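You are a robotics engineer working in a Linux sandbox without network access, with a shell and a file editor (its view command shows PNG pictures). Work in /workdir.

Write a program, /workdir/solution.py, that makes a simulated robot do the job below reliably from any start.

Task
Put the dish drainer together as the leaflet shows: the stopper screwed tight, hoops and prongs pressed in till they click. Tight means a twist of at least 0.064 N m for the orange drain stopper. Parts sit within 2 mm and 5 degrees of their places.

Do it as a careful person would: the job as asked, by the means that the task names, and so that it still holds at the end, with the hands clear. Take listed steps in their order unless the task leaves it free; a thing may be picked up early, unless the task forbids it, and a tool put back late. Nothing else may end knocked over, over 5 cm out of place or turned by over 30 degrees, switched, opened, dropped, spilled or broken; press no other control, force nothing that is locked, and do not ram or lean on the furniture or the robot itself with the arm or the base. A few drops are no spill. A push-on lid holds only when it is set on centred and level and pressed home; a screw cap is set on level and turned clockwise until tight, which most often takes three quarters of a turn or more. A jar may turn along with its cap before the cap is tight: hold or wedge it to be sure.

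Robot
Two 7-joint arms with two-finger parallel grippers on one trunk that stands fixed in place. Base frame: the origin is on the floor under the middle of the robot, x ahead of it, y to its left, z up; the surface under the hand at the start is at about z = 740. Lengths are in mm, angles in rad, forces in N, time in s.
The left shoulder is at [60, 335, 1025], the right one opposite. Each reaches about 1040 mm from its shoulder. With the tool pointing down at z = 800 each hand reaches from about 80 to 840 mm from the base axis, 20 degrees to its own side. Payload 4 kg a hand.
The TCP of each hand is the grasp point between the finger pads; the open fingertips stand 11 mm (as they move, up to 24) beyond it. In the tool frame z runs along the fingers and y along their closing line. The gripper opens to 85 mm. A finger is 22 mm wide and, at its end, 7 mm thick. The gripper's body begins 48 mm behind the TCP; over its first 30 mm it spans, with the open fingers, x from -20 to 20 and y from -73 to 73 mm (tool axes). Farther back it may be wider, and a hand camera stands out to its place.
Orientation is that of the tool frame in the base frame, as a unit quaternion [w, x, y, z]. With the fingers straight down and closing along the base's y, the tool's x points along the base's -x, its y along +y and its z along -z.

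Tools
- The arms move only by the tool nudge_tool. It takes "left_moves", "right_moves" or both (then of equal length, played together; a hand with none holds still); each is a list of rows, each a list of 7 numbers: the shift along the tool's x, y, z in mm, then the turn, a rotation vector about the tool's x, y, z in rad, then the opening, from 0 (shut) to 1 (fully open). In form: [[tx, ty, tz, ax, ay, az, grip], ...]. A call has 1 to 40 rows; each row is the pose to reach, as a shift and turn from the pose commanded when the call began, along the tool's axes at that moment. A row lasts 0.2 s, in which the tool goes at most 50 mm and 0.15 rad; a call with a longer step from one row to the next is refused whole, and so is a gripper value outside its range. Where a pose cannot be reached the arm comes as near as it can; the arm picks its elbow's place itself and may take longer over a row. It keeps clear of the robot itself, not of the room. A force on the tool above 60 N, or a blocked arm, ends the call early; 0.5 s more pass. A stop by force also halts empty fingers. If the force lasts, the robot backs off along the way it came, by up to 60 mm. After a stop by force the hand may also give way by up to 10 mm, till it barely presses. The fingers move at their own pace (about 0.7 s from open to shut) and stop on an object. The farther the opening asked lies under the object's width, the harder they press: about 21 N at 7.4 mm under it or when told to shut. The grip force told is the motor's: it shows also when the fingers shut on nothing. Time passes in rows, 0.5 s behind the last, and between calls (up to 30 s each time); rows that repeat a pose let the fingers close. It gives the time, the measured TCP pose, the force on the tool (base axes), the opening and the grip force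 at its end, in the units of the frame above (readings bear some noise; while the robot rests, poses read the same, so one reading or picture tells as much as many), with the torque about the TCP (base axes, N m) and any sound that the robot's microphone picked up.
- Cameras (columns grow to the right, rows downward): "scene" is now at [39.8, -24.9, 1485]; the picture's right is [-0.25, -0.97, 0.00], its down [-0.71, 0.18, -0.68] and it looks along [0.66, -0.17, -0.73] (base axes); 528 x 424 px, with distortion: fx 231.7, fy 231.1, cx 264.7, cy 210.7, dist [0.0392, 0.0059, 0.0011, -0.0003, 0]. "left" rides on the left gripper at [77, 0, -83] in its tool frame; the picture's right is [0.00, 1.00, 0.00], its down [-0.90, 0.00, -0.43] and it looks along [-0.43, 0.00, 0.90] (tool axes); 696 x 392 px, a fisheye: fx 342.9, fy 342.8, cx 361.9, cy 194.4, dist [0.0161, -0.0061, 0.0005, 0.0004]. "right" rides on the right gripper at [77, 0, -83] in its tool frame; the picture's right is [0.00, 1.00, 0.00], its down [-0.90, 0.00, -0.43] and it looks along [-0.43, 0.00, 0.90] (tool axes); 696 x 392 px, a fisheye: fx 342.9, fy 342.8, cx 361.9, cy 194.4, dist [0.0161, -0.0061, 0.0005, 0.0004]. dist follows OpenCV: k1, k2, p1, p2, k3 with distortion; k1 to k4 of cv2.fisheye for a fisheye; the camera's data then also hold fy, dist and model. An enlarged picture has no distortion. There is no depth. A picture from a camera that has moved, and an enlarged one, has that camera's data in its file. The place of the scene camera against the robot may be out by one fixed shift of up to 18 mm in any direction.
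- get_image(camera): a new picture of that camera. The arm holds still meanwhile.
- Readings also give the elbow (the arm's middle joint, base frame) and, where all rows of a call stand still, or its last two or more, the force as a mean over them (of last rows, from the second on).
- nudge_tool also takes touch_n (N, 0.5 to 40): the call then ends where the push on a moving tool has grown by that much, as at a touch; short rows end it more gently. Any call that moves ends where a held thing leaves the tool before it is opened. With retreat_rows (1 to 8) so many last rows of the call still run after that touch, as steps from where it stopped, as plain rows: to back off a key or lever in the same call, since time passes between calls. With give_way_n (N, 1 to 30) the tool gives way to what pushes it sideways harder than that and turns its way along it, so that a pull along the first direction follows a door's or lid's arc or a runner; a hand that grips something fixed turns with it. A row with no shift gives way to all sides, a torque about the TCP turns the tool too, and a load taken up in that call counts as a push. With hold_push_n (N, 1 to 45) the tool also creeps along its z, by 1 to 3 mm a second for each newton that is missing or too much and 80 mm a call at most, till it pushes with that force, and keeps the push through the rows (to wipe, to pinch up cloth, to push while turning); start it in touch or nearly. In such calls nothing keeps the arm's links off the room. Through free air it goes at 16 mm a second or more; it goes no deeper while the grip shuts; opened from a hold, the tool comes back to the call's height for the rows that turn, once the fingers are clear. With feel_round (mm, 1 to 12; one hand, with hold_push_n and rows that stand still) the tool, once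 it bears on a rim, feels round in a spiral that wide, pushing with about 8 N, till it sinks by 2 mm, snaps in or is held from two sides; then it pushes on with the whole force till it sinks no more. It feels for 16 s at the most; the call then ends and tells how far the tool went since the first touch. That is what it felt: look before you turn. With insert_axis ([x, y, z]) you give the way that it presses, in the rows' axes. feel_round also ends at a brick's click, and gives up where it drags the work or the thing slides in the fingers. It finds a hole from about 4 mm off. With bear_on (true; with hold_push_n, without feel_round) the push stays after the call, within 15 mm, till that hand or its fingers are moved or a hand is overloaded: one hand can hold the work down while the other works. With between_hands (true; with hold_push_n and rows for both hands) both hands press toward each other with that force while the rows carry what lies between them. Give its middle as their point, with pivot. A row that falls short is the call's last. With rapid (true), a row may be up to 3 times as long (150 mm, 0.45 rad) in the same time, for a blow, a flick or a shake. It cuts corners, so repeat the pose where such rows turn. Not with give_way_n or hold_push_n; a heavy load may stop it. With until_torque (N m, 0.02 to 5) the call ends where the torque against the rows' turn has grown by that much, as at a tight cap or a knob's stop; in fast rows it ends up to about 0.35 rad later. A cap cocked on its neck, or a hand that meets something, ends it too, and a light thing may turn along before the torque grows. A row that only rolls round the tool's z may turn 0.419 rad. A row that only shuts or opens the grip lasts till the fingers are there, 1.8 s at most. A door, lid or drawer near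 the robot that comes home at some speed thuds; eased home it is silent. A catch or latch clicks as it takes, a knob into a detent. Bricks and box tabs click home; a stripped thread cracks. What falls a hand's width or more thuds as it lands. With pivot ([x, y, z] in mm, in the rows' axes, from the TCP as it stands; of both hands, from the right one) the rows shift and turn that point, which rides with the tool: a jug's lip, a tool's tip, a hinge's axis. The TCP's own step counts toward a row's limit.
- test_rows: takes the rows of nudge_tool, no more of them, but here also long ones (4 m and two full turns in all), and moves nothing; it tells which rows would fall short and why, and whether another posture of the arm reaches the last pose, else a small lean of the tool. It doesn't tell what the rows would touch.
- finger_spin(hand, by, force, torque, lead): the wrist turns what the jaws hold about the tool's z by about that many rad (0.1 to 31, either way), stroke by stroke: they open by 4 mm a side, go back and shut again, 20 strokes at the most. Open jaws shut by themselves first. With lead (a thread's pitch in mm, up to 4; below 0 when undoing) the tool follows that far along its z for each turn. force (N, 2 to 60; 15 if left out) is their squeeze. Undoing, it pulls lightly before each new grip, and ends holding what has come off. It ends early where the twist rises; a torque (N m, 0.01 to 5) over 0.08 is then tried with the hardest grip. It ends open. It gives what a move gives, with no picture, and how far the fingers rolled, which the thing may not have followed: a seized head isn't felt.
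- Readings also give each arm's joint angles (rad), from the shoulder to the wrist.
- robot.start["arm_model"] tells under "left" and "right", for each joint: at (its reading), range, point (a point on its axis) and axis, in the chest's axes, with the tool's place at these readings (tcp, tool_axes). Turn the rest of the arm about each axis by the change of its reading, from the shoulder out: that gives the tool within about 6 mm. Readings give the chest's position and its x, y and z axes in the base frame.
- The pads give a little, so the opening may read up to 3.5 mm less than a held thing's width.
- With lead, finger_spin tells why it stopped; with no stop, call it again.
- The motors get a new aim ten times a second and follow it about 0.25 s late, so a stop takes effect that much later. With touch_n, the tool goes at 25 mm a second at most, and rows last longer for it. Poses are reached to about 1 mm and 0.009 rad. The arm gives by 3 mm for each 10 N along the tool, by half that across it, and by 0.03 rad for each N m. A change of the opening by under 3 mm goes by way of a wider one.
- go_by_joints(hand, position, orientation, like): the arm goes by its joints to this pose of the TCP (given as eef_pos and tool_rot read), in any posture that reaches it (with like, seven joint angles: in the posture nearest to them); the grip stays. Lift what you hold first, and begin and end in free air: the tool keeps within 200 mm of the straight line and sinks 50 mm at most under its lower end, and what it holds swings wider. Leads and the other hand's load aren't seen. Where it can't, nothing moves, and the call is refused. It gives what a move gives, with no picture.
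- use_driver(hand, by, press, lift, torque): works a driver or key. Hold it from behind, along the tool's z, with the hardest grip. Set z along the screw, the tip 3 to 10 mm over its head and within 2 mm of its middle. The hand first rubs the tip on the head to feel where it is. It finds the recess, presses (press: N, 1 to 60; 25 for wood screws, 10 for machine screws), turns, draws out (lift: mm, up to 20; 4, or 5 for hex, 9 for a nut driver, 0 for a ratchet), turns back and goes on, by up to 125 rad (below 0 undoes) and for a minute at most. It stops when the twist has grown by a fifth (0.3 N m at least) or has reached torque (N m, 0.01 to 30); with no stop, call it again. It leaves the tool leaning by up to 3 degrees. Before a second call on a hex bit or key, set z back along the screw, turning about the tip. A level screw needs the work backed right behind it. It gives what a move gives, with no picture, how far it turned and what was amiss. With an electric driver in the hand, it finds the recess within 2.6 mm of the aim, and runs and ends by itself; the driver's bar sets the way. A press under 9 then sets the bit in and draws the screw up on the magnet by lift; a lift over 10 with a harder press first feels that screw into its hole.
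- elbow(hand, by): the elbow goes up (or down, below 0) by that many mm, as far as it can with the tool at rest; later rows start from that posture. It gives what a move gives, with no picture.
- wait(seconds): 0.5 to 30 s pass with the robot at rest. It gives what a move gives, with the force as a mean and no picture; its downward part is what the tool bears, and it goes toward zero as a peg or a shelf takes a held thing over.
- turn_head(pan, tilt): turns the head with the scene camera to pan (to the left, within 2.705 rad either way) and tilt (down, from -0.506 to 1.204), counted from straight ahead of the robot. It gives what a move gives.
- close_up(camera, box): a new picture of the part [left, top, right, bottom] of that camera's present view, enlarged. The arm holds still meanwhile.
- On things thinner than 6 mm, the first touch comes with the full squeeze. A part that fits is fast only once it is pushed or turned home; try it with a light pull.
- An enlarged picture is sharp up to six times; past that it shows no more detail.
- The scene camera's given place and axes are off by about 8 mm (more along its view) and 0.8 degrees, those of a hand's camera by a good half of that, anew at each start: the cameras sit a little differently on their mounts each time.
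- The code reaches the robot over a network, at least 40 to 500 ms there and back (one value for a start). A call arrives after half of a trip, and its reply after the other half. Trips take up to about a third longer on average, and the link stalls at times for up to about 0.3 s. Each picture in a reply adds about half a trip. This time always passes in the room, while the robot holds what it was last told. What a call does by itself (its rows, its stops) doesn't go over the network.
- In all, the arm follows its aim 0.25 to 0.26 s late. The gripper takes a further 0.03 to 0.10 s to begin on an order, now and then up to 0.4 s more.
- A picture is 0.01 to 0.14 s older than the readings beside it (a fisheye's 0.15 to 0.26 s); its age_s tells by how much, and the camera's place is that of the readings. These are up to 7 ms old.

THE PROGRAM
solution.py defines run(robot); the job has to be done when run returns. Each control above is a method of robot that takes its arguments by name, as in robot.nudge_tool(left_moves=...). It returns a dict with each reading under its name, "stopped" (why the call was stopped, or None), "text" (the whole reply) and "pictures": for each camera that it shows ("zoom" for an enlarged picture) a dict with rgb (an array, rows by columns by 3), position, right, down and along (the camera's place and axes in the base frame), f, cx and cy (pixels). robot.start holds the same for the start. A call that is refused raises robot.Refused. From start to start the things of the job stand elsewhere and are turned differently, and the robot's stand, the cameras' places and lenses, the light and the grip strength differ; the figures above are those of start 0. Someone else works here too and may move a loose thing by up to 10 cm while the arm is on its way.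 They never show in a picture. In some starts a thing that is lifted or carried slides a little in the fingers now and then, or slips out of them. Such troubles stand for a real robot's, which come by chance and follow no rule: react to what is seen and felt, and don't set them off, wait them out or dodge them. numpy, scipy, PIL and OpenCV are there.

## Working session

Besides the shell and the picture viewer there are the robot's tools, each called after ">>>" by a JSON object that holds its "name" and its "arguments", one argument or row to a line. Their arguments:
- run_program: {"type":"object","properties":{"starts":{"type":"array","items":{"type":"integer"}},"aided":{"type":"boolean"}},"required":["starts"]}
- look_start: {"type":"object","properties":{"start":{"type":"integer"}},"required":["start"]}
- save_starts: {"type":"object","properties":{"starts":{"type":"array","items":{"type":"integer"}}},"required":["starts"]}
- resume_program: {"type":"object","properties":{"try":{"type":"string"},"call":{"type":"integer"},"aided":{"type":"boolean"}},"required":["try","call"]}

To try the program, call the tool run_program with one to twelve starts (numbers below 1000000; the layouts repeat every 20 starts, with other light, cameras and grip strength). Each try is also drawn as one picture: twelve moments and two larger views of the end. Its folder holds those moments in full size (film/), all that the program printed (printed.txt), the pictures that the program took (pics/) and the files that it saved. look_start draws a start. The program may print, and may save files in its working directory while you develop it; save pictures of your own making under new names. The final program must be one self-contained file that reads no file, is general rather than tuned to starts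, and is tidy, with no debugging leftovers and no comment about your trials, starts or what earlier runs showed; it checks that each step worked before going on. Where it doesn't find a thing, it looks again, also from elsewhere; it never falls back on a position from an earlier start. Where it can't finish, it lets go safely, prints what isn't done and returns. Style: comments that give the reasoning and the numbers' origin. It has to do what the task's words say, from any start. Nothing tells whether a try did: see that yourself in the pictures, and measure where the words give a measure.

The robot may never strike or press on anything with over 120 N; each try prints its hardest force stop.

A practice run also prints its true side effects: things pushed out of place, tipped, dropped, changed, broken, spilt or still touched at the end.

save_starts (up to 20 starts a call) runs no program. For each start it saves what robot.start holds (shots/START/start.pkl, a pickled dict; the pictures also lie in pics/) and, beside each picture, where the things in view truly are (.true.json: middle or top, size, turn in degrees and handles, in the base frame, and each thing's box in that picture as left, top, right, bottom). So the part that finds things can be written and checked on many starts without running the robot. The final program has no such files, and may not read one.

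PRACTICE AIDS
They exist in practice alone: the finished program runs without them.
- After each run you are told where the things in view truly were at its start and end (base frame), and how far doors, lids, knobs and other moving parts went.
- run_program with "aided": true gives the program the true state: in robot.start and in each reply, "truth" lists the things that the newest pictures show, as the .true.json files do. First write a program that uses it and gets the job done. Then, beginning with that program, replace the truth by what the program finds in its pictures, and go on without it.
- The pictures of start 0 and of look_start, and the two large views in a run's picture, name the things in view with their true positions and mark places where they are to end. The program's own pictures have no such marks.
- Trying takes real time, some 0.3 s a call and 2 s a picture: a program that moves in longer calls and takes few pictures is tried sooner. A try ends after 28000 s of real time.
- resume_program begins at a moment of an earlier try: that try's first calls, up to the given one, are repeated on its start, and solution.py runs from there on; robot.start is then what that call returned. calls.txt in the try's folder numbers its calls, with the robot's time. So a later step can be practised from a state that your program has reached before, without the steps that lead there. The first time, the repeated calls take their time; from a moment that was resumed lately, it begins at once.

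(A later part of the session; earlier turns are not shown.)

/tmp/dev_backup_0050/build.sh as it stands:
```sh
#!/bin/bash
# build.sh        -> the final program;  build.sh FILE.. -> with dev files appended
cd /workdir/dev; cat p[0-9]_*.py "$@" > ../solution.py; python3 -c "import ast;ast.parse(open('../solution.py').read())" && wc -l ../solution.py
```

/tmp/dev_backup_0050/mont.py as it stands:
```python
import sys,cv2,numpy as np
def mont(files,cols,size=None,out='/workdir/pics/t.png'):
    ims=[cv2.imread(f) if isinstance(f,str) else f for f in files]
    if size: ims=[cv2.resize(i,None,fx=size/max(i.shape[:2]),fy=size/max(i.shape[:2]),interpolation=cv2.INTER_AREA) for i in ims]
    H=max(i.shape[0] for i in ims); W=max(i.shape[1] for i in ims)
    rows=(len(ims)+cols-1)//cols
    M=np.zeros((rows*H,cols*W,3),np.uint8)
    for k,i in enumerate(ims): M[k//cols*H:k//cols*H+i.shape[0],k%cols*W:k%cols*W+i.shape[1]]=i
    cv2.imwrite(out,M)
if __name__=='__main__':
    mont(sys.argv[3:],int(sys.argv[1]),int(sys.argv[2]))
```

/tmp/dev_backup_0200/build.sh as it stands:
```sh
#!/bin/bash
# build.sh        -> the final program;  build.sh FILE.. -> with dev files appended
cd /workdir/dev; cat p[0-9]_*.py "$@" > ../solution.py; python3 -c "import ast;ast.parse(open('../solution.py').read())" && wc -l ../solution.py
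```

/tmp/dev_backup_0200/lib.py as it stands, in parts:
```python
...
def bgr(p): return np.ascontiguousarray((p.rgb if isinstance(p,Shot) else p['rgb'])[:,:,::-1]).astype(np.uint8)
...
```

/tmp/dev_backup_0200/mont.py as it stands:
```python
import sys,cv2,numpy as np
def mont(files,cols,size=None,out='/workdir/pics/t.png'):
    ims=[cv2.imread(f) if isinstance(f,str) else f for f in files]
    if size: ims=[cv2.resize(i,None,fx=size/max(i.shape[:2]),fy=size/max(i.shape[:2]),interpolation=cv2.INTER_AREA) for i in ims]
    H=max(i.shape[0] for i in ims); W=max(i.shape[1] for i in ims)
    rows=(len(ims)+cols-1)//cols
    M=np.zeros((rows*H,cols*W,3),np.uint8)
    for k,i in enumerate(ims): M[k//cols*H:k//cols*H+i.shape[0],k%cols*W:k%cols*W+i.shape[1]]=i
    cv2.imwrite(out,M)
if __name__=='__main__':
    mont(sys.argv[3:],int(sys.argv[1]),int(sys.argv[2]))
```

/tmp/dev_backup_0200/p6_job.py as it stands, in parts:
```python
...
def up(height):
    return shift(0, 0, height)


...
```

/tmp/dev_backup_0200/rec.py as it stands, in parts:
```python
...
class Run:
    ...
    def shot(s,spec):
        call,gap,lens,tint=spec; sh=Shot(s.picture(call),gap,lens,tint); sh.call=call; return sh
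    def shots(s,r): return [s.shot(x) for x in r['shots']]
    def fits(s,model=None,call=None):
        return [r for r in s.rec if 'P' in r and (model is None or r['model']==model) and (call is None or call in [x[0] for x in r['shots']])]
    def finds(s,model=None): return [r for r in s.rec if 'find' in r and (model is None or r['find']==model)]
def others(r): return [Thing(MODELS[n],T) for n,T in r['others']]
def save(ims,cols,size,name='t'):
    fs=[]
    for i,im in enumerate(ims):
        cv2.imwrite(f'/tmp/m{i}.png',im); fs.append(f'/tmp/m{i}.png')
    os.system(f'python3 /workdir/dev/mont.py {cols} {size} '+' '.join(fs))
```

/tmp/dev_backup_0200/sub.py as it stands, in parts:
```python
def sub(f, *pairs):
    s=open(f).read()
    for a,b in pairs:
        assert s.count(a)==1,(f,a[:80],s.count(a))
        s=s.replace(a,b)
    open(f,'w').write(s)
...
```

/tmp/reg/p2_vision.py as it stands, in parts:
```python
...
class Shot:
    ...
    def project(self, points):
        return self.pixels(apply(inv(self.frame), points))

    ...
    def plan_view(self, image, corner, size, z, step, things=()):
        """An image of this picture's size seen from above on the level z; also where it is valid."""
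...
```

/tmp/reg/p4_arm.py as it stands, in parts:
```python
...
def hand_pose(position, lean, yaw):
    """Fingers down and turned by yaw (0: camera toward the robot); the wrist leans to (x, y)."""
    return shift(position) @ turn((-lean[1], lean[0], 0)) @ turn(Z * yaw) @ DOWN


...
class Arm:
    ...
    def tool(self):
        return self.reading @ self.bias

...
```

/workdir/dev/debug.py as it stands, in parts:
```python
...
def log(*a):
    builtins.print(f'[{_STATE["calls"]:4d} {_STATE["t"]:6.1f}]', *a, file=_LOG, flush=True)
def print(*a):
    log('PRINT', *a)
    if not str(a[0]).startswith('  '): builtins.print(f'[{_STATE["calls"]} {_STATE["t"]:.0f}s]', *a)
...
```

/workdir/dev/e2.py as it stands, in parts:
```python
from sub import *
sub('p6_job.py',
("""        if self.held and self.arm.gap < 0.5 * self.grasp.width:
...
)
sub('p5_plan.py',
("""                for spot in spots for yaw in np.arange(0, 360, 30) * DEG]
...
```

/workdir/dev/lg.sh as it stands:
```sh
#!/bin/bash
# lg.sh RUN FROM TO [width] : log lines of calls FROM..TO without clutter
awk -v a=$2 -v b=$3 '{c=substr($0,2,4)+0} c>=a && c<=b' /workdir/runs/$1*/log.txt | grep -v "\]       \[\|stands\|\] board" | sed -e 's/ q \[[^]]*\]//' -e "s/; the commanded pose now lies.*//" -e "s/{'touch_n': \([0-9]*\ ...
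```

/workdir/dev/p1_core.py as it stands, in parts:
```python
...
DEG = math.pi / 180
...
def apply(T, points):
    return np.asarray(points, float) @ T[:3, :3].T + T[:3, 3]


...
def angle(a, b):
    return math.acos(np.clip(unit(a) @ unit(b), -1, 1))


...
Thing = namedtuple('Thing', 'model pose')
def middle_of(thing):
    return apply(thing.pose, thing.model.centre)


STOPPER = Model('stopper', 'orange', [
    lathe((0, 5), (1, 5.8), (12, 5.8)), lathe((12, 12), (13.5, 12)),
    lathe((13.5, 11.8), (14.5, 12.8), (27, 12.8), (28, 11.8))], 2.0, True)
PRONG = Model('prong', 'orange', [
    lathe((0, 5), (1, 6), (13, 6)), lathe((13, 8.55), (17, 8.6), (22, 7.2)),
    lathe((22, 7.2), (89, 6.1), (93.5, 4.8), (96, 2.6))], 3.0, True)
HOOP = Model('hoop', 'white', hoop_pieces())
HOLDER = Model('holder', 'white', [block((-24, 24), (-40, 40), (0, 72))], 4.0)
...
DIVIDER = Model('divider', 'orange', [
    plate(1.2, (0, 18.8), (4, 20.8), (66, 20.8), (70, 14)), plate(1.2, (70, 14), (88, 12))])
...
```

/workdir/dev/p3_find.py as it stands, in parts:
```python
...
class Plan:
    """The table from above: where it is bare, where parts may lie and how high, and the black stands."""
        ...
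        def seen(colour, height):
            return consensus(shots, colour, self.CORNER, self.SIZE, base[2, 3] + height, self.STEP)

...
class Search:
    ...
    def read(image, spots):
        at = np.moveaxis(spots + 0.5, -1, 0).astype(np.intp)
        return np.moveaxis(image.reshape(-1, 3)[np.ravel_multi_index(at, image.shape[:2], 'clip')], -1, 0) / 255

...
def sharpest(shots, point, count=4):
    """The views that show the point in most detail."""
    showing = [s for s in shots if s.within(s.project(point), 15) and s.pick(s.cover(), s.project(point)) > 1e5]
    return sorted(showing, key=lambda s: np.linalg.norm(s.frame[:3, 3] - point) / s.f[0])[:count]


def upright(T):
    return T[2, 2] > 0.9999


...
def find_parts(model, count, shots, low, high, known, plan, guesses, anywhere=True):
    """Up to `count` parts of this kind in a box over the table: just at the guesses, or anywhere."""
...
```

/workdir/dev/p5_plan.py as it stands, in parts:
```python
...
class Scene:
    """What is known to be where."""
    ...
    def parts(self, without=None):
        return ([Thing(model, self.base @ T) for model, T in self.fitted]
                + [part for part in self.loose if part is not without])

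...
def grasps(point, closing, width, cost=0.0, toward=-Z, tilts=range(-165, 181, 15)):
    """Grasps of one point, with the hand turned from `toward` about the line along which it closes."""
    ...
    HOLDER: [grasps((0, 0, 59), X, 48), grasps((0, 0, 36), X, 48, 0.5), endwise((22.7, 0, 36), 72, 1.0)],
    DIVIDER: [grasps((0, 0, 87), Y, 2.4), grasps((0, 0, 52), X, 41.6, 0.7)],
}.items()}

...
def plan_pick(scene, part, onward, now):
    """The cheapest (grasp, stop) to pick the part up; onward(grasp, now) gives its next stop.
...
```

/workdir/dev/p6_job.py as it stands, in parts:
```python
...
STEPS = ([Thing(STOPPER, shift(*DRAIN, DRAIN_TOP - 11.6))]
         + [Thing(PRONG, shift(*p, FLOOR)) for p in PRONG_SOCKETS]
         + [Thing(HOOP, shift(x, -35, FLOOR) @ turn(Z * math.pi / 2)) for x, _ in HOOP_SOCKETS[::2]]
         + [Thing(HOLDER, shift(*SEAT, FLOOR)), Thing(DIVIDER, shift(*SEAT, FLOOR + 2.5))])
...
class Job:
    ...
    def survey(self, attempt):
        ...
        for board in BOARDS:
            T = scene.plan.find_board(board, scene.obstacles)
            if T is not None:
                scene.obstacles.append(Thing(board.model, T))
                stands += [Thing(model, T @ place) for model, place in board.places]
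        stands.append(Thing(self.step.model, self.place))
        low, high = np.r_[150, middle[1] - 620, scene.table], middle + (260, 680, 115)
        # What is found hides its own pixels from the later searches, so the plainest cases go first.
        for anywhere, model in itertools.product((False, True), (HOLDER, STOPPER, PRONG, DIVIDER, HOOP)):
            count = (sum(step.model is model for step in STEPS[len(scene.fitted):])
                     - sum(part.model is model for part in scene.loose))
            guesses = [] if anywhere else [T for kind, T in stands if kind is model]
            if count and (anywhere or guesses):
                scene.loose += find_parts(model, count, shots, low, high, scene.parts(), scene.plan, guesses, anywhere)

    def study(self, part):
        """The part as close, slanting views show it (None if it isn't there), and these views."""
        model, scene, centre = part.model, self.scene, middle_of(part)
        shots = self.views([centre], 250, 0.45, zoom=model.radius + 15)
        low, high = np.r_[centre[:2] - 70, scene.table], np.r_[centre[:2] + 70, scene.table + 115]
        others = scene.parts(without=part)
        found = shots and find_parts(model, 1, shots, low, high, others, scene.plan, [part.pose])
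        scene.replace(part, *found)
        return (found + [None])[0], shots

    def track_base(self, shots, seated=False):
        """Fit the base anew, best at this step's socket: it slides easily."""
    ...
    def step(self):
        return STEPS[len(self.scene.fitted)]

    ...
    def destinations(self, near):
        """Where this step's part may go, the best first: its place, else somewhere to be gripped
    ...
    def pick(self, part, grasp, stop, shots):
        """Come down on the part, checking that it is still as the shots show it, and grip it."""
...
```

```bash
cd /workdir/dev; export OMP_NUM_THREADS=1 OPENBLAS_NUM_THREADS=1; cat t61.py; python3 t61.py 021_start88 300 800 803 806 809; cat > t70.py <<'E'
from rec import *
# share of burnt pixels on the table in the survey, per run
for d in sorted(glob.glob('/workdir/runs/0[12][0189]_*')):
    n=os.path.basename(d)
    if not os.path.exists(d+'/rec.pkl') or n<'018': continue
    R=Run(n); r=[r for r in R.finds() if len(r['shots'])>6]
    if not r: continue
    S=R.shots(r[0]); v=[]
    for s in S:
        im,ok=s.plan_view(s.rgb,(250,-700),(450,900),740,8.0)
        if ok.sum()>300: v.append((im[ok][:,0]>=250).mean())
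    print(n[:3],n[9:],'%.2f'%np.mean(v),end=' | ')
E
python3 t70.py
```

```text
from rec import *
R=Run(sys.argv[1]); save([bgr(R.picture(int(c))) for c in sys.argv[3:]],min(len(sys.argv)-3,3),int(sys.argv[2]))
018 66 0.04 | 018 67 0.00 | 018 69 0.02 | 018 70 0.04 | 018 71 0.00 | 018 73 0.02 | 018 74 0.00 | 018 75 0.00 | 019 200 0.02 | 019 202 0.03 | 019 206 0.00 | 019 207 0.02 | 019 209 0.01 | 019 210 0.00 | 019 211 0.00 | 019 216 0.00 | 020 66 0.05 | 020 67 0.00 | 020 69 0.01 | 020 70 0.04 | 020 81 0.00 | 020 82 0.00 | 020 83 0.01 | 020 85 0.00 | 020 87 0.06 | 020 88 0.31 | 021 69 0.01 | 021 70 0.04 | 021 84 0.00 | 021 85 0.00 | 021 86 0.01 | 021 87 0.06 | 021 88 0.24 | 
```

View /workdir/pics/t.png

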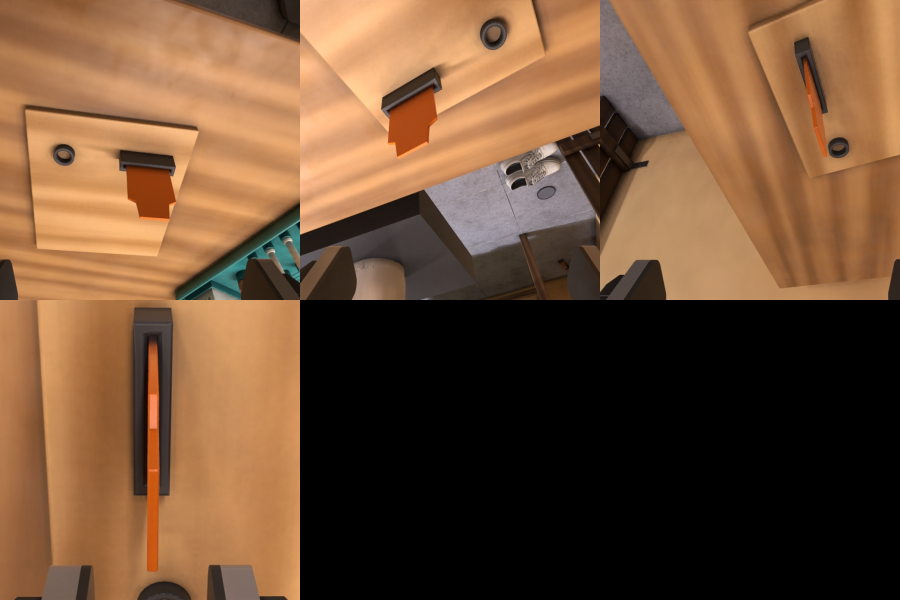

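```bash
cd /workdir/dev; export OMP_NUM_THREADS=1 OPENBLAS_NUM_THREADS=1; cat > t71.py <<'E'
from rec import *
for n in ('021_start88','021_start87','021_start84'):
    R=Run(n); seen=set(); out=[]
    for r in R.fits():
        cs=tuple(x[0] for x in r['shots'])
        if len(cs)==2 and cs[1]==cs[0]+1 and cs not in seen and len(seen)<12:
            seen.add(cs); a,b=R.shots(r)
            uv=np.stack(np.meshgrid(np.arange(20,b.width-20,20.),np.arange(20,b.height-20,20.)),-1).reshape(-1,2)
            P=apply(b.frame,np.c_[(uv-b.middle)/b.f,np.ones(len(uv))]*300)
            A=a.pick(a.rgb,a.project(P)).astype(float); B=b.pick(b.rgb,uv).astype(float)
            out.append('%.2f'%np.median(B.sum(1)/(A.sum(1)+1)))
    print(n,*out)
E
python3 t71.py
```

```text
021_start88 0.84 0.98 0.85 1.34 0.98 1.18 1.00 0.95 0.90 0.83 0.83 1.07
021_start87 0.84 0.79 0.84 0.76 1.21 1.22 1.40 0.85 0.81 0.86
021_start84 0.90 0.92 1.03 0.91 1.01 1.05 1.01 1.04 0.85 0.78 0.75 0.89
```

```bash
cd /workdir/dev; export OMP_NUM_THREADS=1 OPENBLAS_NUM_THREADS=1; cp p2_vision.py /tmp/p2_b.py; cp p3_find.py /tmp/p3_b.py; cat > t72.py <<'E'
from rec import *
R=Run('021_start88')
base=[x['base'] for x in R.rec if 'base' in x][-1]
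for call in (886,958,1066,1172):
    r=[r for r in R.finds('divider') if r['shots'][-1][0]==call and r['anywhere']][0]
    S=R.shots(r); c=np.array([413,-509,750.])
    # how would it do with only the views that are not burnt round the place?
    def burn(s):
        im,ok=s.plan_view(s.rgb,(c[0]-150,c[1]-150),(300,300),740,6.0)
        return (im[ok][:,0]>=250).mean() if ok.sum()>500 else 9
    b=np.array([burn(s) for s in S]); print(call,np.sort(b[b<9]).round(2))
    P=Plan(S,base)
    for k in (3,4,5):
        V=[S[i] for i in np.argsort(b)[:k]]
        F=find_parts(DIVIDER,1,V,np.r_[c[:2]-150,740],np.r_[c[:2]+150,855],others(r),P,[])
        print('   ',k,[(middle_of(f)-c).round(1) for f in F])
E
python3 t72.py
```

```text
886 [0.04 0.05 0.06 0.07 0.15 0.15 0.18 0.38 0.41 0.54 0.54 0.56 0.6  0.71
 0.77 0.78 0.81]
    3 [array([-0.4, -0.1, -1.5])]
    4 [array([-0.3, -0. , -0.5])]
    5 [array([-0.3,  0.2, -0.5])]
958 [0.06 0.09 0.11 0.15 0.19 0.3  0.32 0.46 0.47 0.49 0.5  0.52 0.53 0.53
 0.6  0.62 0.65 0.67]
    3 [array([-0.8, -0.7, -1. ])]
    4 [array([-0.5, -0.8, -1.2])]
    5 [array([-0.7, -2. , -2.6])]
1066 [0.07 0.09 0.17 0.25 0.25 0.27 0.31 0.36 0.37 0.38 0.43 0.48 0.5  0.51
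 0.52 0.56 0.57 0.57 0.63 0.64 0.66 0.75 0.83]
    3 [array([-0.8, -0.3, -0.9])]
    4 [array([-0.7, -0.3, -0.8])]
    5 [array([-0.9,  0.3,  0.3])]
1172 [0.   0.   0.06 0.09 0.15 0.27 0.29 0.34 0.34 0.35 0.35 0.37 0.41 0.45
 0.5  0.54 0.56 0.57 0.62 0.73 0.75 0.77 0.77 0.77]
    3 [array([-0.8, -1.1, -2.9])]
    4 [array([-1.1, -0.3, -1.1])]
    5 [array([-0.6,  0. , -0.9])]
```

```bash
cd /workdir/dev; export OMP_NUM_THREADS=1 OPENBLAS_NUM_THREADS=1; ./lg.sh 021_start70 75 360 | cut -c1-170 | grep -v "nudge\|elbow\|fit base\|== find_base\|== survey\|== look_again\|stands\|board" | head -30; python3 - <<'E'
from rec import *
R=Run('021_start70')
r=[r for r in R.finds('hoop') if r['anywhere']][1]; S=R.shots(r); c=np.array([698,-259,781.])
ims=[]
for s in sharpest(S,c,3):
    u,v=s.project(c).astype(int); ims.append(np.pad(bgr(s),((100,100),(100,100),(0,0)))[v:v+200,u:u+200])
save(ims,3,300)
E
```

```text
[ 77 171.9] == deliver hoop
[ 80 179.6] DROP hoop
[ 82 182.8] PRINT Looking again: the hoop has left the fingers.
[ 152 290.2] find holder 1 of 1 pics [142, 147, 152] 9.3s rss 299
[ 152 290.2] find stopper 1 of 1 pics [142, 147, 152] 5.8s rss 299
[ 152 290.2] find divider 1 of 1 pics [142, 147, 152] 7.7s rss 299
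[ 152 290.2] find hoop 1 of 1 pics [142, 147, 152] 9.4s rss 299
[ 152 290.2] == take hoop
[ 152 290.2] == study hoop
[ 165 344.2] find hoop 0 of 1 pics [157, 160, 165] 3.3s rss 299
[ 165 344.2] PRINT Looking again: no hoop is seen where it can be gripped.
[ 235 458.9] find holder 1 of 1 pics [229, 232, 235] 9.7s rss 302
[ 235 458.9] find stopper 1 of 1 pics [229, 232, 235] 5.2s rss 302
[ 235 458.9] find divider 1 of 1 pics [229, 232, 235] 7.4s rss 302
[ 235 458.9] find hoop 1 of 1 pics [229, 232, 235] 10.1s rss 302
[ 235 458.9] == take hoop
[ 235 458.9] == study hoop
[ 244 507.4] find hoop 0 of 1 pics [238, 241, 244] 2.8s rss 302
[ 244 507.4] PRINT Looking again: no hoop is seen where it can be gripped.
[ 350 671.2] find holder 1 of 1 pics [344, 347, 350] 12.6s rss 360
[ 350 671.2] find stopper 1 of 1 pics [344, 347, 350] 7.5s rss 360
[ 350 671.2] find divider 1 of 1 pics [344, 347, 350] 9.6s rss 360
[ 350 671.2] find hoop 1 of 1 pics [344, 347, 350] 13.6s rss 360
[ 350 671.2] == take hoop
[ 350 671.2] == study hoop
[ 359 720.8] find hoop 0 of 1 pics [353, 356, 359] 2.9s rss 360
[ 359 720.8] PRINT Looking again: no hoop is seen where it can be gripped.
```

View /workdir/pics/t.png

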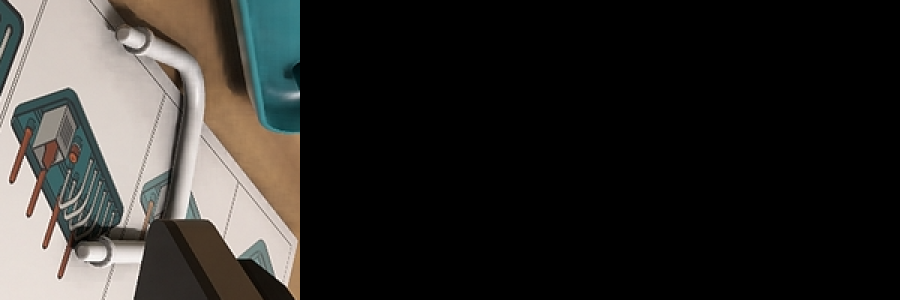

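```bash
cd /workdir/dev; ./lg.sh 021_start86 505 606 | cut -c1-175 | grep -v "elbow\|fit base\|fit divider\|fit holder" | grep -A70 "SLIDE div" | head -78
```

```text
(no output)
```

```bash
cd /workdir/dev; grep -n "SLIDE" ../runs/021_start86/log.txt | cut -c1-100 | tail -3; ./lg.sh 021_start86 498 572 | cut -c1-165 | grep -v "elbow\|fit base\|fit divider" | tail -n +3 | head -64
```

```text
476:[ 408  731.0] SLIDE hoop [ 1.7 -0.9 -8.8]
522:[ 448  801.2] SLIDE holder [-2.3 -0.5  5.2]
569:[ 493  883.5] SLIDE divider [ 6.4 -0.2 -5.3]
[ 500 895.7] nudge 3 t8 R [621.8, -226.8, 926.6] tilt 0.0 yaw -160.5 F [0.3, 0.4, -0.9] gap 2.4 
[ 503 896.9] HELD divider true-gripped [-6.0, 0.1, 5.9] true-est [-6.0, 0.2, 5.9] tilt true 0 gripped 0.1 est 0.1
[ 503 896.9] fit holder pics [502, 503] q 0.93 moved 0.9 [620.9, -227.6, 781.3] tilt 0.1 yaw 19.9 | err [-1.1, 0.4, 0.3] true tilt 0 yaw -160.0
[ 504 898.7] nudge 2 t8 R [621.5, -227.6, 921.6] tilt 0.0 yaw -160.1 F [-0.3, -0.6, -0.3] gap 2.4 
[ 505 900.5] nudge 23 t4 R [622.2, -228.7, 918.7] tilt 0.0 yaw -160.1 F [-0.3, 0.3, 0.2] gap 2.4 stopped in row 5: TOUCH
[ 506 901.6] nudge 2 R [622.1, -228.5, 927.9] tilt 0.0 yaw -160.1 F [0.4, 0.2, -0.1] gap 2.4 
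[ 507 902.8] nudge 2 t8 R [622.4, -227.9, 927.6] tilt 0.0 yaw -160.1 F [0.4, -0.5, 0.6] gap 2.4 
[ 510 903.9] HELD divider true-gripped [-5.7, 0.5, 5.5] true-est [-5.7, 0.7, 5.5] tilt true 0 gripped 0.1 est 0.1
[ 510 903.9] fit holder pics [509, 510] q 0.94 moved 1.2 [621.0, -227.3, 781.1] tilt 0.3 yaw 20.0 | err [-1.0, 0.7, 0.1] true tilt 0 yaw -160.0
[ 511 905.8] nudge 2 t8 R [621.0, -227.0, 920.8] tilt 0.5 yaw -160.1 F [-0.7, 0.5, 0.0] gap 2.4 
[ 512 906.8] nudge 2 t8 R [622.2, -228.7, 922.3] tilt 0.1 yaw -160.1 F [0.2, -0.6, 0.3] gap 2.4 
[ 513 908.0] nudge 2 t8 R [622.5, -227.8, 921.0] tilt 0.0 yaw -160.7 F [0.5, 1.6, -0.3] gap 2.4 
[ 514 909.7] nudge 23 t4 R [623.6, -227.3, 918.8] tilt 0.0 yaw -160.7 F [-0.4, -0.3, 1.9] gap 2.4 stopped in row 5: TOUCH
[ 515 927.0] nudge 2 {'hold_push_n': 6, 'feel_round': 3} R [625.5, -228.7, 915.9] tilt 0.1 yaw -161.5 F [-0.5, 0.5, 4.7] gap 2.4 
[ 516 928.1] nudge 2 R [625.4, -228.4, 915.8] tilt 0.3 yaw -160.5 F [0.0, -0.1, 3.3] gap 2.4 
[ 517 929.2] nudge 2 R [625.5, -229.1, 916.1] tilt 0.1 yaw -160.5 F [0.5, 0.6, 0.9] gap 2.4 
[ 518 930.3] nudge 2 R [625.6, -229.0, 924.8] tilt 0.3 yaw -160.5 F [-0.2, 0.3, 0.1] gap 2.4 
[ 519 931.3] nudge 2 t8 R [622.0, -229.0, 926.9] tilt 0.3 yaw -160.0 F [0.5, 0.3, 0.4] gap 2.4 
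[ 522 932.5] HELD divider true-gripped [-9.4, -0.0, 4.7] true-est [-9.3, 0.1, 4.7] tilt true 5 gripped 0.2 est 0.2
[ 522 932.5] fit holder pics [521, 522] q 0.52 moved 1.3 [618.7, -229.2, 780.3] tilt 0.1 yaw 19.8 | err [-3.3, -0.2, -0.7] true tilt 0 yaw -160.0
[ 523 934.3] nudge 2 t8 R [619.5, -228.7, 926.8] tilt 0.2 yaw -160.5 F [0.3, 0.1, 0.3] gap 2.4 
[ 524 935.4] nudge 2 t8 R [620.5, -229.3, 926.6] tilt 0.3 yaw -160.1 F [0.7, -0.2, 0.6] gap 2.4 
[ 527 936.6] HELD divider true-gripped [-9.9, 0.4, 4.3] true-est [-9.8, 0.5, 4.3] tilt true 5 gripped 0.3 est 0.3
[ 527 936.6] fit holder pics [526, 527] q 0.42 moved 0.5 [618.4, -229.4, 780.2] tilt 0.0 yaw 19.7 | err [-3.6, -0.4, -0.8] true tilt 0 yaw -160.0
[ 528 938.4] nudge 2 t8 R [618.9, -229.8, 919.8] tilt 0.2 yaw -160.7 F [0.1, -0.6, 0.4] gap 2.4 
[ 529 939.5] nudge 2 t8 R [619.3, -228.7, 920.9] tilt 0.2 yaw -160.7 F [0.6, -0.4, 0.2] gap 2.4 
[ 530 940.6] nudge 2 t8 R [620.9, -230.4, 920.5] tilt 0.6 yaw -160.1 F [-0.4, 0.5, -0.6] gap 2.4 
[ 531 942.5] nudge 23 t4 R [621.3, -230.1, 917.4] tilt 0.6 yaw -160.0 F [-0.1, -0.1, 1.0] gap 2.4 stopped in row 6: TOUCH
[ 532 959.8] nudge 2 {'hold_push_n': 6, 'feel_round': 5} R [615.8, -231.4, 913.4] tilt 0.1 yaw -160.8 F [-1.0, -0.3, 5.0] gap 2.4 
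[ 533 960.9] nudge 2 R [615.6, -231.8, 913.4] tilt 0.2 yaw -160.8 F [-0.4, -0.9, 3.0] gap 2.4 
[ 534 962.0] nudge 2 R [615.5, -231.6, 913.3] tilt 0.1 yaw -160.9 F [0.3, 0.3, 2.9] gap 2.4 
[ 535 963.1] nudge 2 R [615.1, -231.1, 923.2] tilt 0.3 yaw -160.9 F [0.4, 0.0, 0.3] gap 2.4 
[ 536 964.2] nudge 2 t8 R [619.2, -229.2, 926.3] tilt 0.3 yaw -160.4 F [0.8, -0.1, 0.0] gap 2.4 
[ 539 965.4] HELD divider true-gripped [-11.6, 0.7, 4.3] true-est [-11.6, 0.8, 4.3] tilt true 9 gripped 0.2 est 0.2
[ 539 965.4] fit holder pics [538, 539] q 0.29 moved 0.5 [619.9, -227.5, 780.2] tilt 0.0 yaw 19.9 | err [3.9, 3.5, -4.8] true tilt 13 yaw -160.0
[ 540 967.1] nudge 2 t8 R [620.9, -228.0, 926.6] tilt 0.3 yaw -160.4 F [-0.1, -0.2, -0.4] gap 2.4 
[ 543 968.3] HELD divider true-gripped [-11.4, 0.3, 4.3] true-est [-11.4, 0.4, 4.3] tilt true 8 gripped 0.3 est 0.3
[ 543 968.3] fit holder pics [542, 543] q 0.26 moved 0.5 [619.8, -227.7, 780.4] tilt 0.0 yaw 19.9 | err [3.8, 3.3, -4.6] true tilt 13 yaw -160.0
[ 544 970.1] nudge 2 t8 R [621.1, -228.6, 919.9] tilt 0.3 yaw -159.9 F [-0.3, -0.1, 0.1] gap 2.4 
[ 545 971.2] nudge 2 t8 R [621.6, -227.8, 921.1] tilt 0.6 yaw -160.4 F [-0.4, 0.2, -0.4] gap 2.4 
[ 546 973.8] nudge 23 t4 R [621.9, -227.9, 912.6] tilt 0.2 yaw -160.4 F [-0.6, -1.2, 0.8] gap 2.4 stopped in row 9: TOUCH
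[ 547 991.1] nudge 2 {'hold_push_n': 6, 'feel_round': 7} R [626.6, -230.3, 902.3] tilt 0.7 yaw -159.6 F [-0.5, 2.3, 5.4] gap 2.4 
[ 548 992.2] nudge 2 R [626.4, -230.4, 902.2] tilt 0.6 yaw -159.6 F [-1.9, 1.8, 2.8] gap 2.4 
[ 549 993.3] nudge 2 R [626.3, -232.4, 901.9] tilt 0.3 yaw -159.6 F [0.7, 0.7, 0.9] gap 2.4 
[ 550 994.4] nudge 2 R [626.3, -232.6, 911.4] tilt 0.2 yaw -159.6 F [0.3, 0.0, -1.2] gap 2.4 
[ 550 994.4] PRINT Looking again: the divider does not go in.
[ 550 994.4] == look_again divider
[ 551 996.7] nudge 8 R [625.8, -231.7, 963.9] tilt 0.2 yaw -159.6 F [0.2, -0.1, 0.1] gap 2.4 
[ 551 996.7] == find_base divider
[ 552 998.2] nudge 4 R [543.1, -218.6, 964.3] tilt 11.6 yaw -160.8 F [1.1, -0.1, -1.0] gap 2.4 
[ 555 999.4] == deliver divider
[ 555 999.4] == hand_over divider
[ 556 1007.4] nudge 33 R [402.5, 0.1, 1054.0] tilt 0.3 yaw -0.7 F [-0.5, 0.3, -0.3] gap 2.4 
[ 558 1010.7] nudge 2 R [398.4, 0.7, 1052.0] tilt 0.1 yaw -0.3 F [-0.5, -0.2, 1.1] gap 2.4 
[ 561 1011.9] HELD divider true-gripped [-20.3, -1.0, 0.5] true-est [-20.2, -0.8, 0.5] tilt true 20 gripped 0.1 est 0.2
[ 562 1013.6] nudge 2 t8 R [400.6, -0.3, 1052.1] tilt 0.1 yaw -0.3 F [0.1, -0.5, -0.3] gap 2.4 
[ 563 1019.3] nudge 25 L [398.8, 107.2, 973.7] tilt 90.1 yaw -89.8 F [-0.5, -1.0, -0.4] gap 72.3 
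[ 564 1020.8] nudge 4 L [400.6, 58.3, 973.8] tilt 90.1 yaw -90.3 F [-0.8, 0.3, 0.0] gap 72.3 
[ 565 1023.7] nudge 3 t8 L [401.3, 9.0, 973.4] tilt 90.1 yaw -89.7 F [-0.9, 3.0, 0.3] gap 72.5 
[ 566 1025.6] nudge 2 L [401.1, 10.0, 971.8] tilt 89.9 yaw -89.4 F [0.3, 5.7, 0.8] gap 0.0 
[ 567 1027.7] nudge 2 L [400.7, 10.5, 971.7] tilt 89.9 yaw -89.2 F [0.3, 2.5, -1.6] gap 72.2 
[ 568 1029.4] nudge 5 L [399.0, 88.5, 974.9] tilt 89.9 yaw -89.7 F [0.4, -0.6, 0.4] gap 71.4 
[ 569 1035.3] nudge 26 L [363.5, 589.3, 1118.9] tilt 0.4 yaw -179.9 F [0.4, -0.5, -0.2] gap 71.4 
[ 569 1035.3] PRINT Looking again: the left hand did not close on the divider.
```

```bash
cd /workdir/dev; cat > t73.py <<'E'
import glob,re,collections
stat=collections.defaultdict(list)
for f in sorted(glob.glob('/workdir/runs/0[12]*/log.txt')):
    n=f.split('/')[-2]
    if n<'015': continue
    cur=None
    for l in open(f):
        m=re.search(r'== (\w+) ?(\w*)',l)
        if m:
            if cur: stat[cur[0]].append((cur[1],n[:3]+'_'+n[9:],m.group(1)!='fasten')); cur=None
            if m.group(1)=='insert' and m.group(2): cur=[m.group(2),0]
        elif cur and 'feel_round' in l: cur[1]+=1
for k,v in stat.items(): print(k,len(v),collections.Counter(x[0] for x in v),[x for x in v if x[0]>(k=='stopper')])
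E
python3 t73.py
```

```text
stopper 32 Counter({1: 23, 0: 9}) []
prong 117 Counter({0: 117}) []
hoop 190 Counter({0: 188, 2: 1, 1: 1}) [(2, '020_70', False), (1, '020_88', False)]
holder 37 Counter({0: 37}) []
divider 26 Counter({0: 18, 1: 6, 3: 1, 2: 1}) [(1, '015_40', False), (1, '017_64', False), (1, '017_80', False), (1, '019_202', False), (1, '019_209', False), (1, '019_210', False), (3, '021_86', True), (2, '021_86', False)]
```

```bash
cd /workdir/dev; cat > t74.py <<'E'
import glob,re,collections,numpy as np
for f in sorted(glob.glob('/workdir/runs/0[12]*/log.txt')):
    n=f.split('/')[-2]
    if n<'015': continue
    L=open(f).read().split('\n')
    for i,l in enumerate(L):
        if '== insert divider' in l:
            out=[];hold=None;div=None
            for m in L[i+1:i+90]:
                if '== in_place' in m or 'PRINT L' in m: break
                h=re.search(r'fit holder.*q ([\d.]+) moved [\d.]+ \[(.*?)\] tilt \S+ yaw (\S+)',m)
                if h and not out: hold=(np.array(eval(h.group(2))),float(h.group(3)),h.group(1))
                h=re.search(r'HELD divider true-gripped (\[.*?\]) true-est (\[.*?\])',m)
                if h and not out: div=h.group(2)
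                p=re.search(r'nudge (\d+) (.*?)R? ?\[([-\d., ]+)\] tilt (\S+) yaw (\S+) F \[(.*?)\]',m)
                if p and ("touch_n': 4" in p.group(2) or 'feel' in p.group(2) or "touch_n': 6" in p.group(2)) and hold:
                    a=np.radians(hold[1]); R=np.array([[np.cos(a),np.sin(a)],[-np.sin(a),np.cos(a)]])
                    P=np.array(eval(p.group(3))); F=np.array(eval(p.group(6)))
                    dy=(float(p.group(5))-hold[1]+90)%180-90
                    out.append(('S' if 'feel' in p.group(2) else '')+str((R@(P-hold[0])[:2]).round(1).tolist())+f'z{P[2]:.0f}'+(f' a{dy:.1f}' if not out else ''))
            if hold: print(n[:3],n[9:],hold[2],div,' '.join(out[:5]))
E
python3 t74.py
```

```text
015 40 0.81 [-0.6, 0.8, 0.1] [-6.2, 0.5]z916 a-0.2 [-6.4, 0.8]z917 S[-7.1, 1.1]z854 [-7.1, 0.5]z853
015 58 0.94 [0.2, 1.0, 0.6] [-1.4, -0.6]z906 a-0.3 [-1.0, -0.5]z860 [-0.3, -1.2]z853
015 59 0.92 [0.3, 1.2, 1.2] [-0.5, 0.5]z904 a0.0 [-0.8, 0.6]z859 [-1.0, 0.3]z852
017 64 0.90 [-1.6, 0.5, -0.1] [-4.1, -0.2]z913 a0.2 [-4.2, 0.2]z913 S[-3.9, -0.6]z850 [-3.9, -0.7]z850
017 65 0.98 [0.3, 1.2, 1.0] [-3.3, 1.2]z888 a-0.1 [-2.6, 1.6]z853 [-2.5, 1.5]z845
017 68 0.96 [-0.6, 1.3, 0.4] [-0.6, 0.0]z916 a0.1 [-1.4, -1.2]z898 [-0.7, -2.2]z863 [-1.0, -2.0]z853
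017 72 0.92 [-1.0, 0.4, 0.6] [-0.3, -0.7]z899 a-0.2 [0.2, -0.2]z863 [0.1, -0.4]z852
017 78 0.93 [-0.5, 1.4, 0.4] [0.2, -0.4]z898 a0.0 [0.2, -0.5]z863 [0.5, -0.6]z853
017 80 0.97 [-0.6, 0.1, 1.0] [-9.3, -0.9]z912 a0.2 [-10.4, -1.3]z912 S[-9.5, -0.8]z849 [-9.4, -1.0]z849
018 73 0.98 [0.6, 0.6, 0.1] [-0.8, 0.8]z897 a-0.3 [-1.6, 1.1]z861 [-1.1, 0.6]z852
018 74 0.92 [-2.0, -0.2, -0.1] [0.0, -0.4]z897 a-0.3 [0.2, -0.7]z860 [0.2, -0.5]z851
018 75 0.89 [1.0, 0.3, 0.4] [-0.7, 0.7]z908 a0.2 [-1.1, 0.2]z891 [-0.4, 1.0]z856 [-1.0, 0.4]z845
019 200 0.85 None [-3.7, -0.2]z913 a-0.1 [-3.6, -0.4]z895 [-3.2, 0.9]z860 [-3.4, -0.2]z850
019 202 0.97 None [0.6, -0.9]z917 a0.4 [0.1, -0.1]z917 S[2.2, 2.2]z853 [1.8, 1.7]z853
019 206 0.93 None [-0.1, 0.3]z915 a-0.3 [-0.7, -0.6]z898 [0.9, -0.6]z862 [-0.1, 0.1]z852
019 209 0.93 None [-2.2, 1.4]z915 a0.1 [-0.9, -0.5]z915 S[1.6, 0.9]z852 [1.3, 1.3]z852
019 210 0.92 None [1.0, 2.6]z915 a-0.3 [0.1, 0.7]z915 S[2.0, -0.4]z852 [1.7, -0.6]z852
019 211 0.98 None [-4.9, 0.7]z916 a0.1 [-4.0, -1.0]z898 [-4.7, -0.8]z862 [-4.5, -0.8]z853
019 216 0.96 None [0.7, -0.6]z896 a0.2 [0.8, -0.7]z862 [0.8, -0.2]z851
020 83 0.91 [-0.7, -0.8, 0.1] [-2.1, 0.3]z890 a0.0 [-2.6, -0.4]z855 [-2.3, -0.0]z846
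021 69 0.92 [0.7, 0.9, 2.3] [-4.8, 1.3]z912 a0.4 [-6.5, 0.3]z891 [-5.6, -1.0]z856 [-5.3, -0.2]z849
021 84 0.90 [1.7, 0.7, 5.9] [-2.8, 0.2]z913 a-0.7 [-4.6, 0.7]z889 [-4.9, 0.7]z853 [-4.7, 0.7]z850
021 85 0.86 [0.0, 0.6, -0.7] [-5.1, 0.3]z890 a0.3 [-5.6, 0.9]z854 [-5.5, -0.1]z844
021 86 0.93 [-6.0, 0.2, 5.9] [0.8, -1.5]z919 a0.0 [2.6, -0.6]z919 S[4.0, -2.6]z916 [-0.5, -2.5]z917 S[-6.1, -1.8]z913
021 86 0.23 [0.4, 1.1, 0.1] [-1.8, -0.4]z924 a-0.4 [-2.0, -1.5]z924 S[-3.4, 0.3]z908 [-2.6, -0.7]z908 S[-1.6, -3.4]z844
```

```bash
cd /workdir/dev; export OMP_NUM_THREADS=1 OPENBLAS_NUM_THREADS=1; cat > e4.py <<'E'
from sub import *
sub('p5_plan.py',
("""    DIVIDER: [grasps((0, 0, 87), Y, 2.4), grasps((0, 0, 52), X, 41.6, 0.7)],
""","""    DIVIDER: [grasps((0, 0, 76), Y, 2.4), grasps((0, 0, 87), Y, 2.4, 0.1), grasps((0, 0, 52), X, 41.6, 0.7)],
"""))
sub('p3_find.py',
("""def upright(T):
""","""def least_burnt(shots, low, high, count=5):
    \"\"\"The views that show most of a patch of the table without its red running over.\"\"\"
    def shown(shot):
        red, valid = shot.plan_view(shot.rgb[..., 0], low[:2], (high - low)[:2], low[2], 6.0)
        return (red[valid] < 250).sum() / max(valid.sum(), valid.size / 2)

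    return sorted(shots, key=shown)[-count:]


def upright(T):
"""))
sub('p6_job.py',
("""        for anywhere, model in itertools.product((False, True), (HOLDER, STOPPER, PRONG, DIVIDER, HOOP)):
            count = (sum(step.model is model for step in STEPS[len(scene.fitted):])
                     - sum(part.model is model for part in scene.loose))
            guesses = [] if anywhere else [T for kind, T in stands if kind is model]
            if count and (anywhere or guesses):
                scene.loose += find_parts(model, count, shots, low, high, scene.parts(), scene.plan, guesses, anywhere)
""","""        for anywhere, model in itertools.product((False, True), (HOLDER, STOPPER, PRONG, DIVIDER, HOOP)):
            count, guesses = self.missing(model), [] if anywhere else [T for kind, T in stands if kind is model]
            if count and (anywhere or guesses):
                scene.loose += find_parts(model, count, shots, low, high, scene.parts(), scene.plan, guesses, anywhere)
        # Under a bright light most views burn a level face out, and would outvote the others.
        if self.lost_at is not None and self.missing(self.step.model):
            low, high = self.box_round(self.lost_at, 160)
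            shots = least_burnt(shots, low, high)
            scene.loose += find_parts(self.step.model, 1, shots, low, high, scene.parts(), scene.plan, [])

    def missing(self, model):
        \"\"\"How many parts of this kind are neither fitted nor seen.\"\"\"
        return sum(step.model is model for step in STEPS) - sum(part.model is model for part in self.scene.parts())

    def box_round(self, point, half):
        \"\"\"The lower and upper corner of the room that parts near the point may take up.\"\"\"
        return np.r_[point[:2] - half, self.scene.table], np.r_[point[:2] + half, self.scene.table + 115]
"""),
("""        low, high = np.r_[centre[:2] - 70, scene.table], np.r_[centre[:2] + 70, scene.table + 115]
        others = scene.parts(without=part)
        found = shots and find_parts(model, 1, shots, low, high, others, scene.plan, [part.pose])
""","""        others = scene.parts(without=part)
        found = shots and find_parts(model, 1, shots, *self.box_round(centre, 70), others, scene.plan, [part.pose])
"""))
E
python3 e4.py; cat > t72.py <<'E'
from rec import *
R=Run('021_start88')
base=[x['base'] for x in R.rec if 'base' in x][-1]
for call in (886,958,1066,1172):
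    r=[r for r in R.finds('divider') if r['shots'][-1][0]==call and r['anywhere']][0]
    S=R.shots(r); c=np.array([413,-509,750.]); l=np.array([408.6,-471])
    P=Plan(S,base); low,high=np.r_[l-160,base[2,3]],np.r_[l+160,855]
    F=find_parts(DIVIDER,1,least_burnt(S,low,high),low,high,others(r),P,[])
    print(call,[(middle_of(f)-c).round(1) for f in F])
# the deeper grasp of the divider, at each layout's base
import json
for n in range(20,40):
    R=Run(f'01[34]_start{n}'); base=[x['base'] for x in R.rec if 'base' in x][-1]
    d=[r for r in R.finds('divider') if r['found']]
    if not d: continue
    sc=Scene(); sc.base=base; sc.fitted=STEPS[:12]; T=d[-1]['found'][0]; part=Thing(DIVIDER,T); sc.loose=[part]
    job=Job.__new__(Job); job.scene=sc
    g,st=plan_pick(sc,part,next(job.destinations(part)),hand_pose((500,-300,900),(0,0),math.pi))
    print(n,g.tool[:3,3].round().tolist(),round(angle(g.tool[:3,2],-Z)/DEG),round(g.cost,2),end=' | ')
E
python3 t72.py
```

```text
886 [array([-0.3,  0.1, -1. ])]
958 [array([-0.9, -0.8, -1.5])]
1066 [array([-0.9,  0.2,  0.1])]
1172 [array([-1.1, -0.3,  0.1])]
```

```bash
cd /workdir/dev; export OMP_NUM_THREADS=1 OPENBLAS_NUM_THREADS=1; cat > t75.py <<'E'
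from rec import *
done=set()
for d in sorted(glob.glob('/workdir/runs/0[12]*_start*'))[::-1]:
    n=os.path.basename(d); k=int(n[9:])%20
    if k in done or not os.path.exists(d+'/rec.pkl') or n<'015': continue
    R=Run(n); base=[x['base'] for x in R.rec if 'base' in x]
    f=[r for r in R.finds('divider') if r['found'] and upright(r['found'][0])]
    if not f or not base: continue
    done.add(k)
    sc=Scene(); sc.base=base[-1]; sc.fitted=STEPS[:12]; T=f[0]['found'][0]; part=Thing(DIVIDER,T); sc.loose=[part]
    job=Job.__new__(Job); job.scene=sc
    g,st=plan_pick(sc,part,next(job.destinations(part)),hand_pose((500,-300,900),(0,0),math.pi))
    print(k,g.tool[:3,3].round().tolist(),round(angle(g.tool[:3,2],-Z)/DEG),round(g.cost,2),end=' | ')
E
python3 t75.py; ./build.sh debug.py
```

```text
8 [0.0, 0.0, 86.0] 0 0.0 | 7 [0.0, 0.0, 86.0] 0 0.0 | 6 [0.0, 0.0, 86.0] 0 0.0 | 5 [-3.0, 0.0, 86.0] 15 0.13 | 4 [0.0, 0.0, 86.0] 0 0.0 | 10 [0.0, 0.0, 86.0] 0 0.0 | 9 [0.0, 0.0, 86.0] 0 0.0 | 3 [0.0, 0.0, 86.0] 0 0.0 | 2 [0.0, 0.0, 86.0] 0 0.0 | 1 [0.0, 0.0, 86.0] 0 0.0 | 16 [0.0, 0.0, 86.0] 0 0.0 | 11 [-3.0, 0.0, 86.0] 15 0.13 | 0 [-3.0, 0.0, 86.0] 15 0.13 | 15 [0.0, 0.0, 86.0] 0 0.0 | 14 [0.0, 0.0, 86.0] 0 0.0 | 13 [0.0, 0.0, 86.0] 0 0.0 | 18 [0.0, 0.0, 86.0] 0 0.0 | 12 [0.0, 0.0, 86.0] 0 0.0 | 19 [0.0, 0.0, 86.0] 0 0.0 | 2227 ../solution.py
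```

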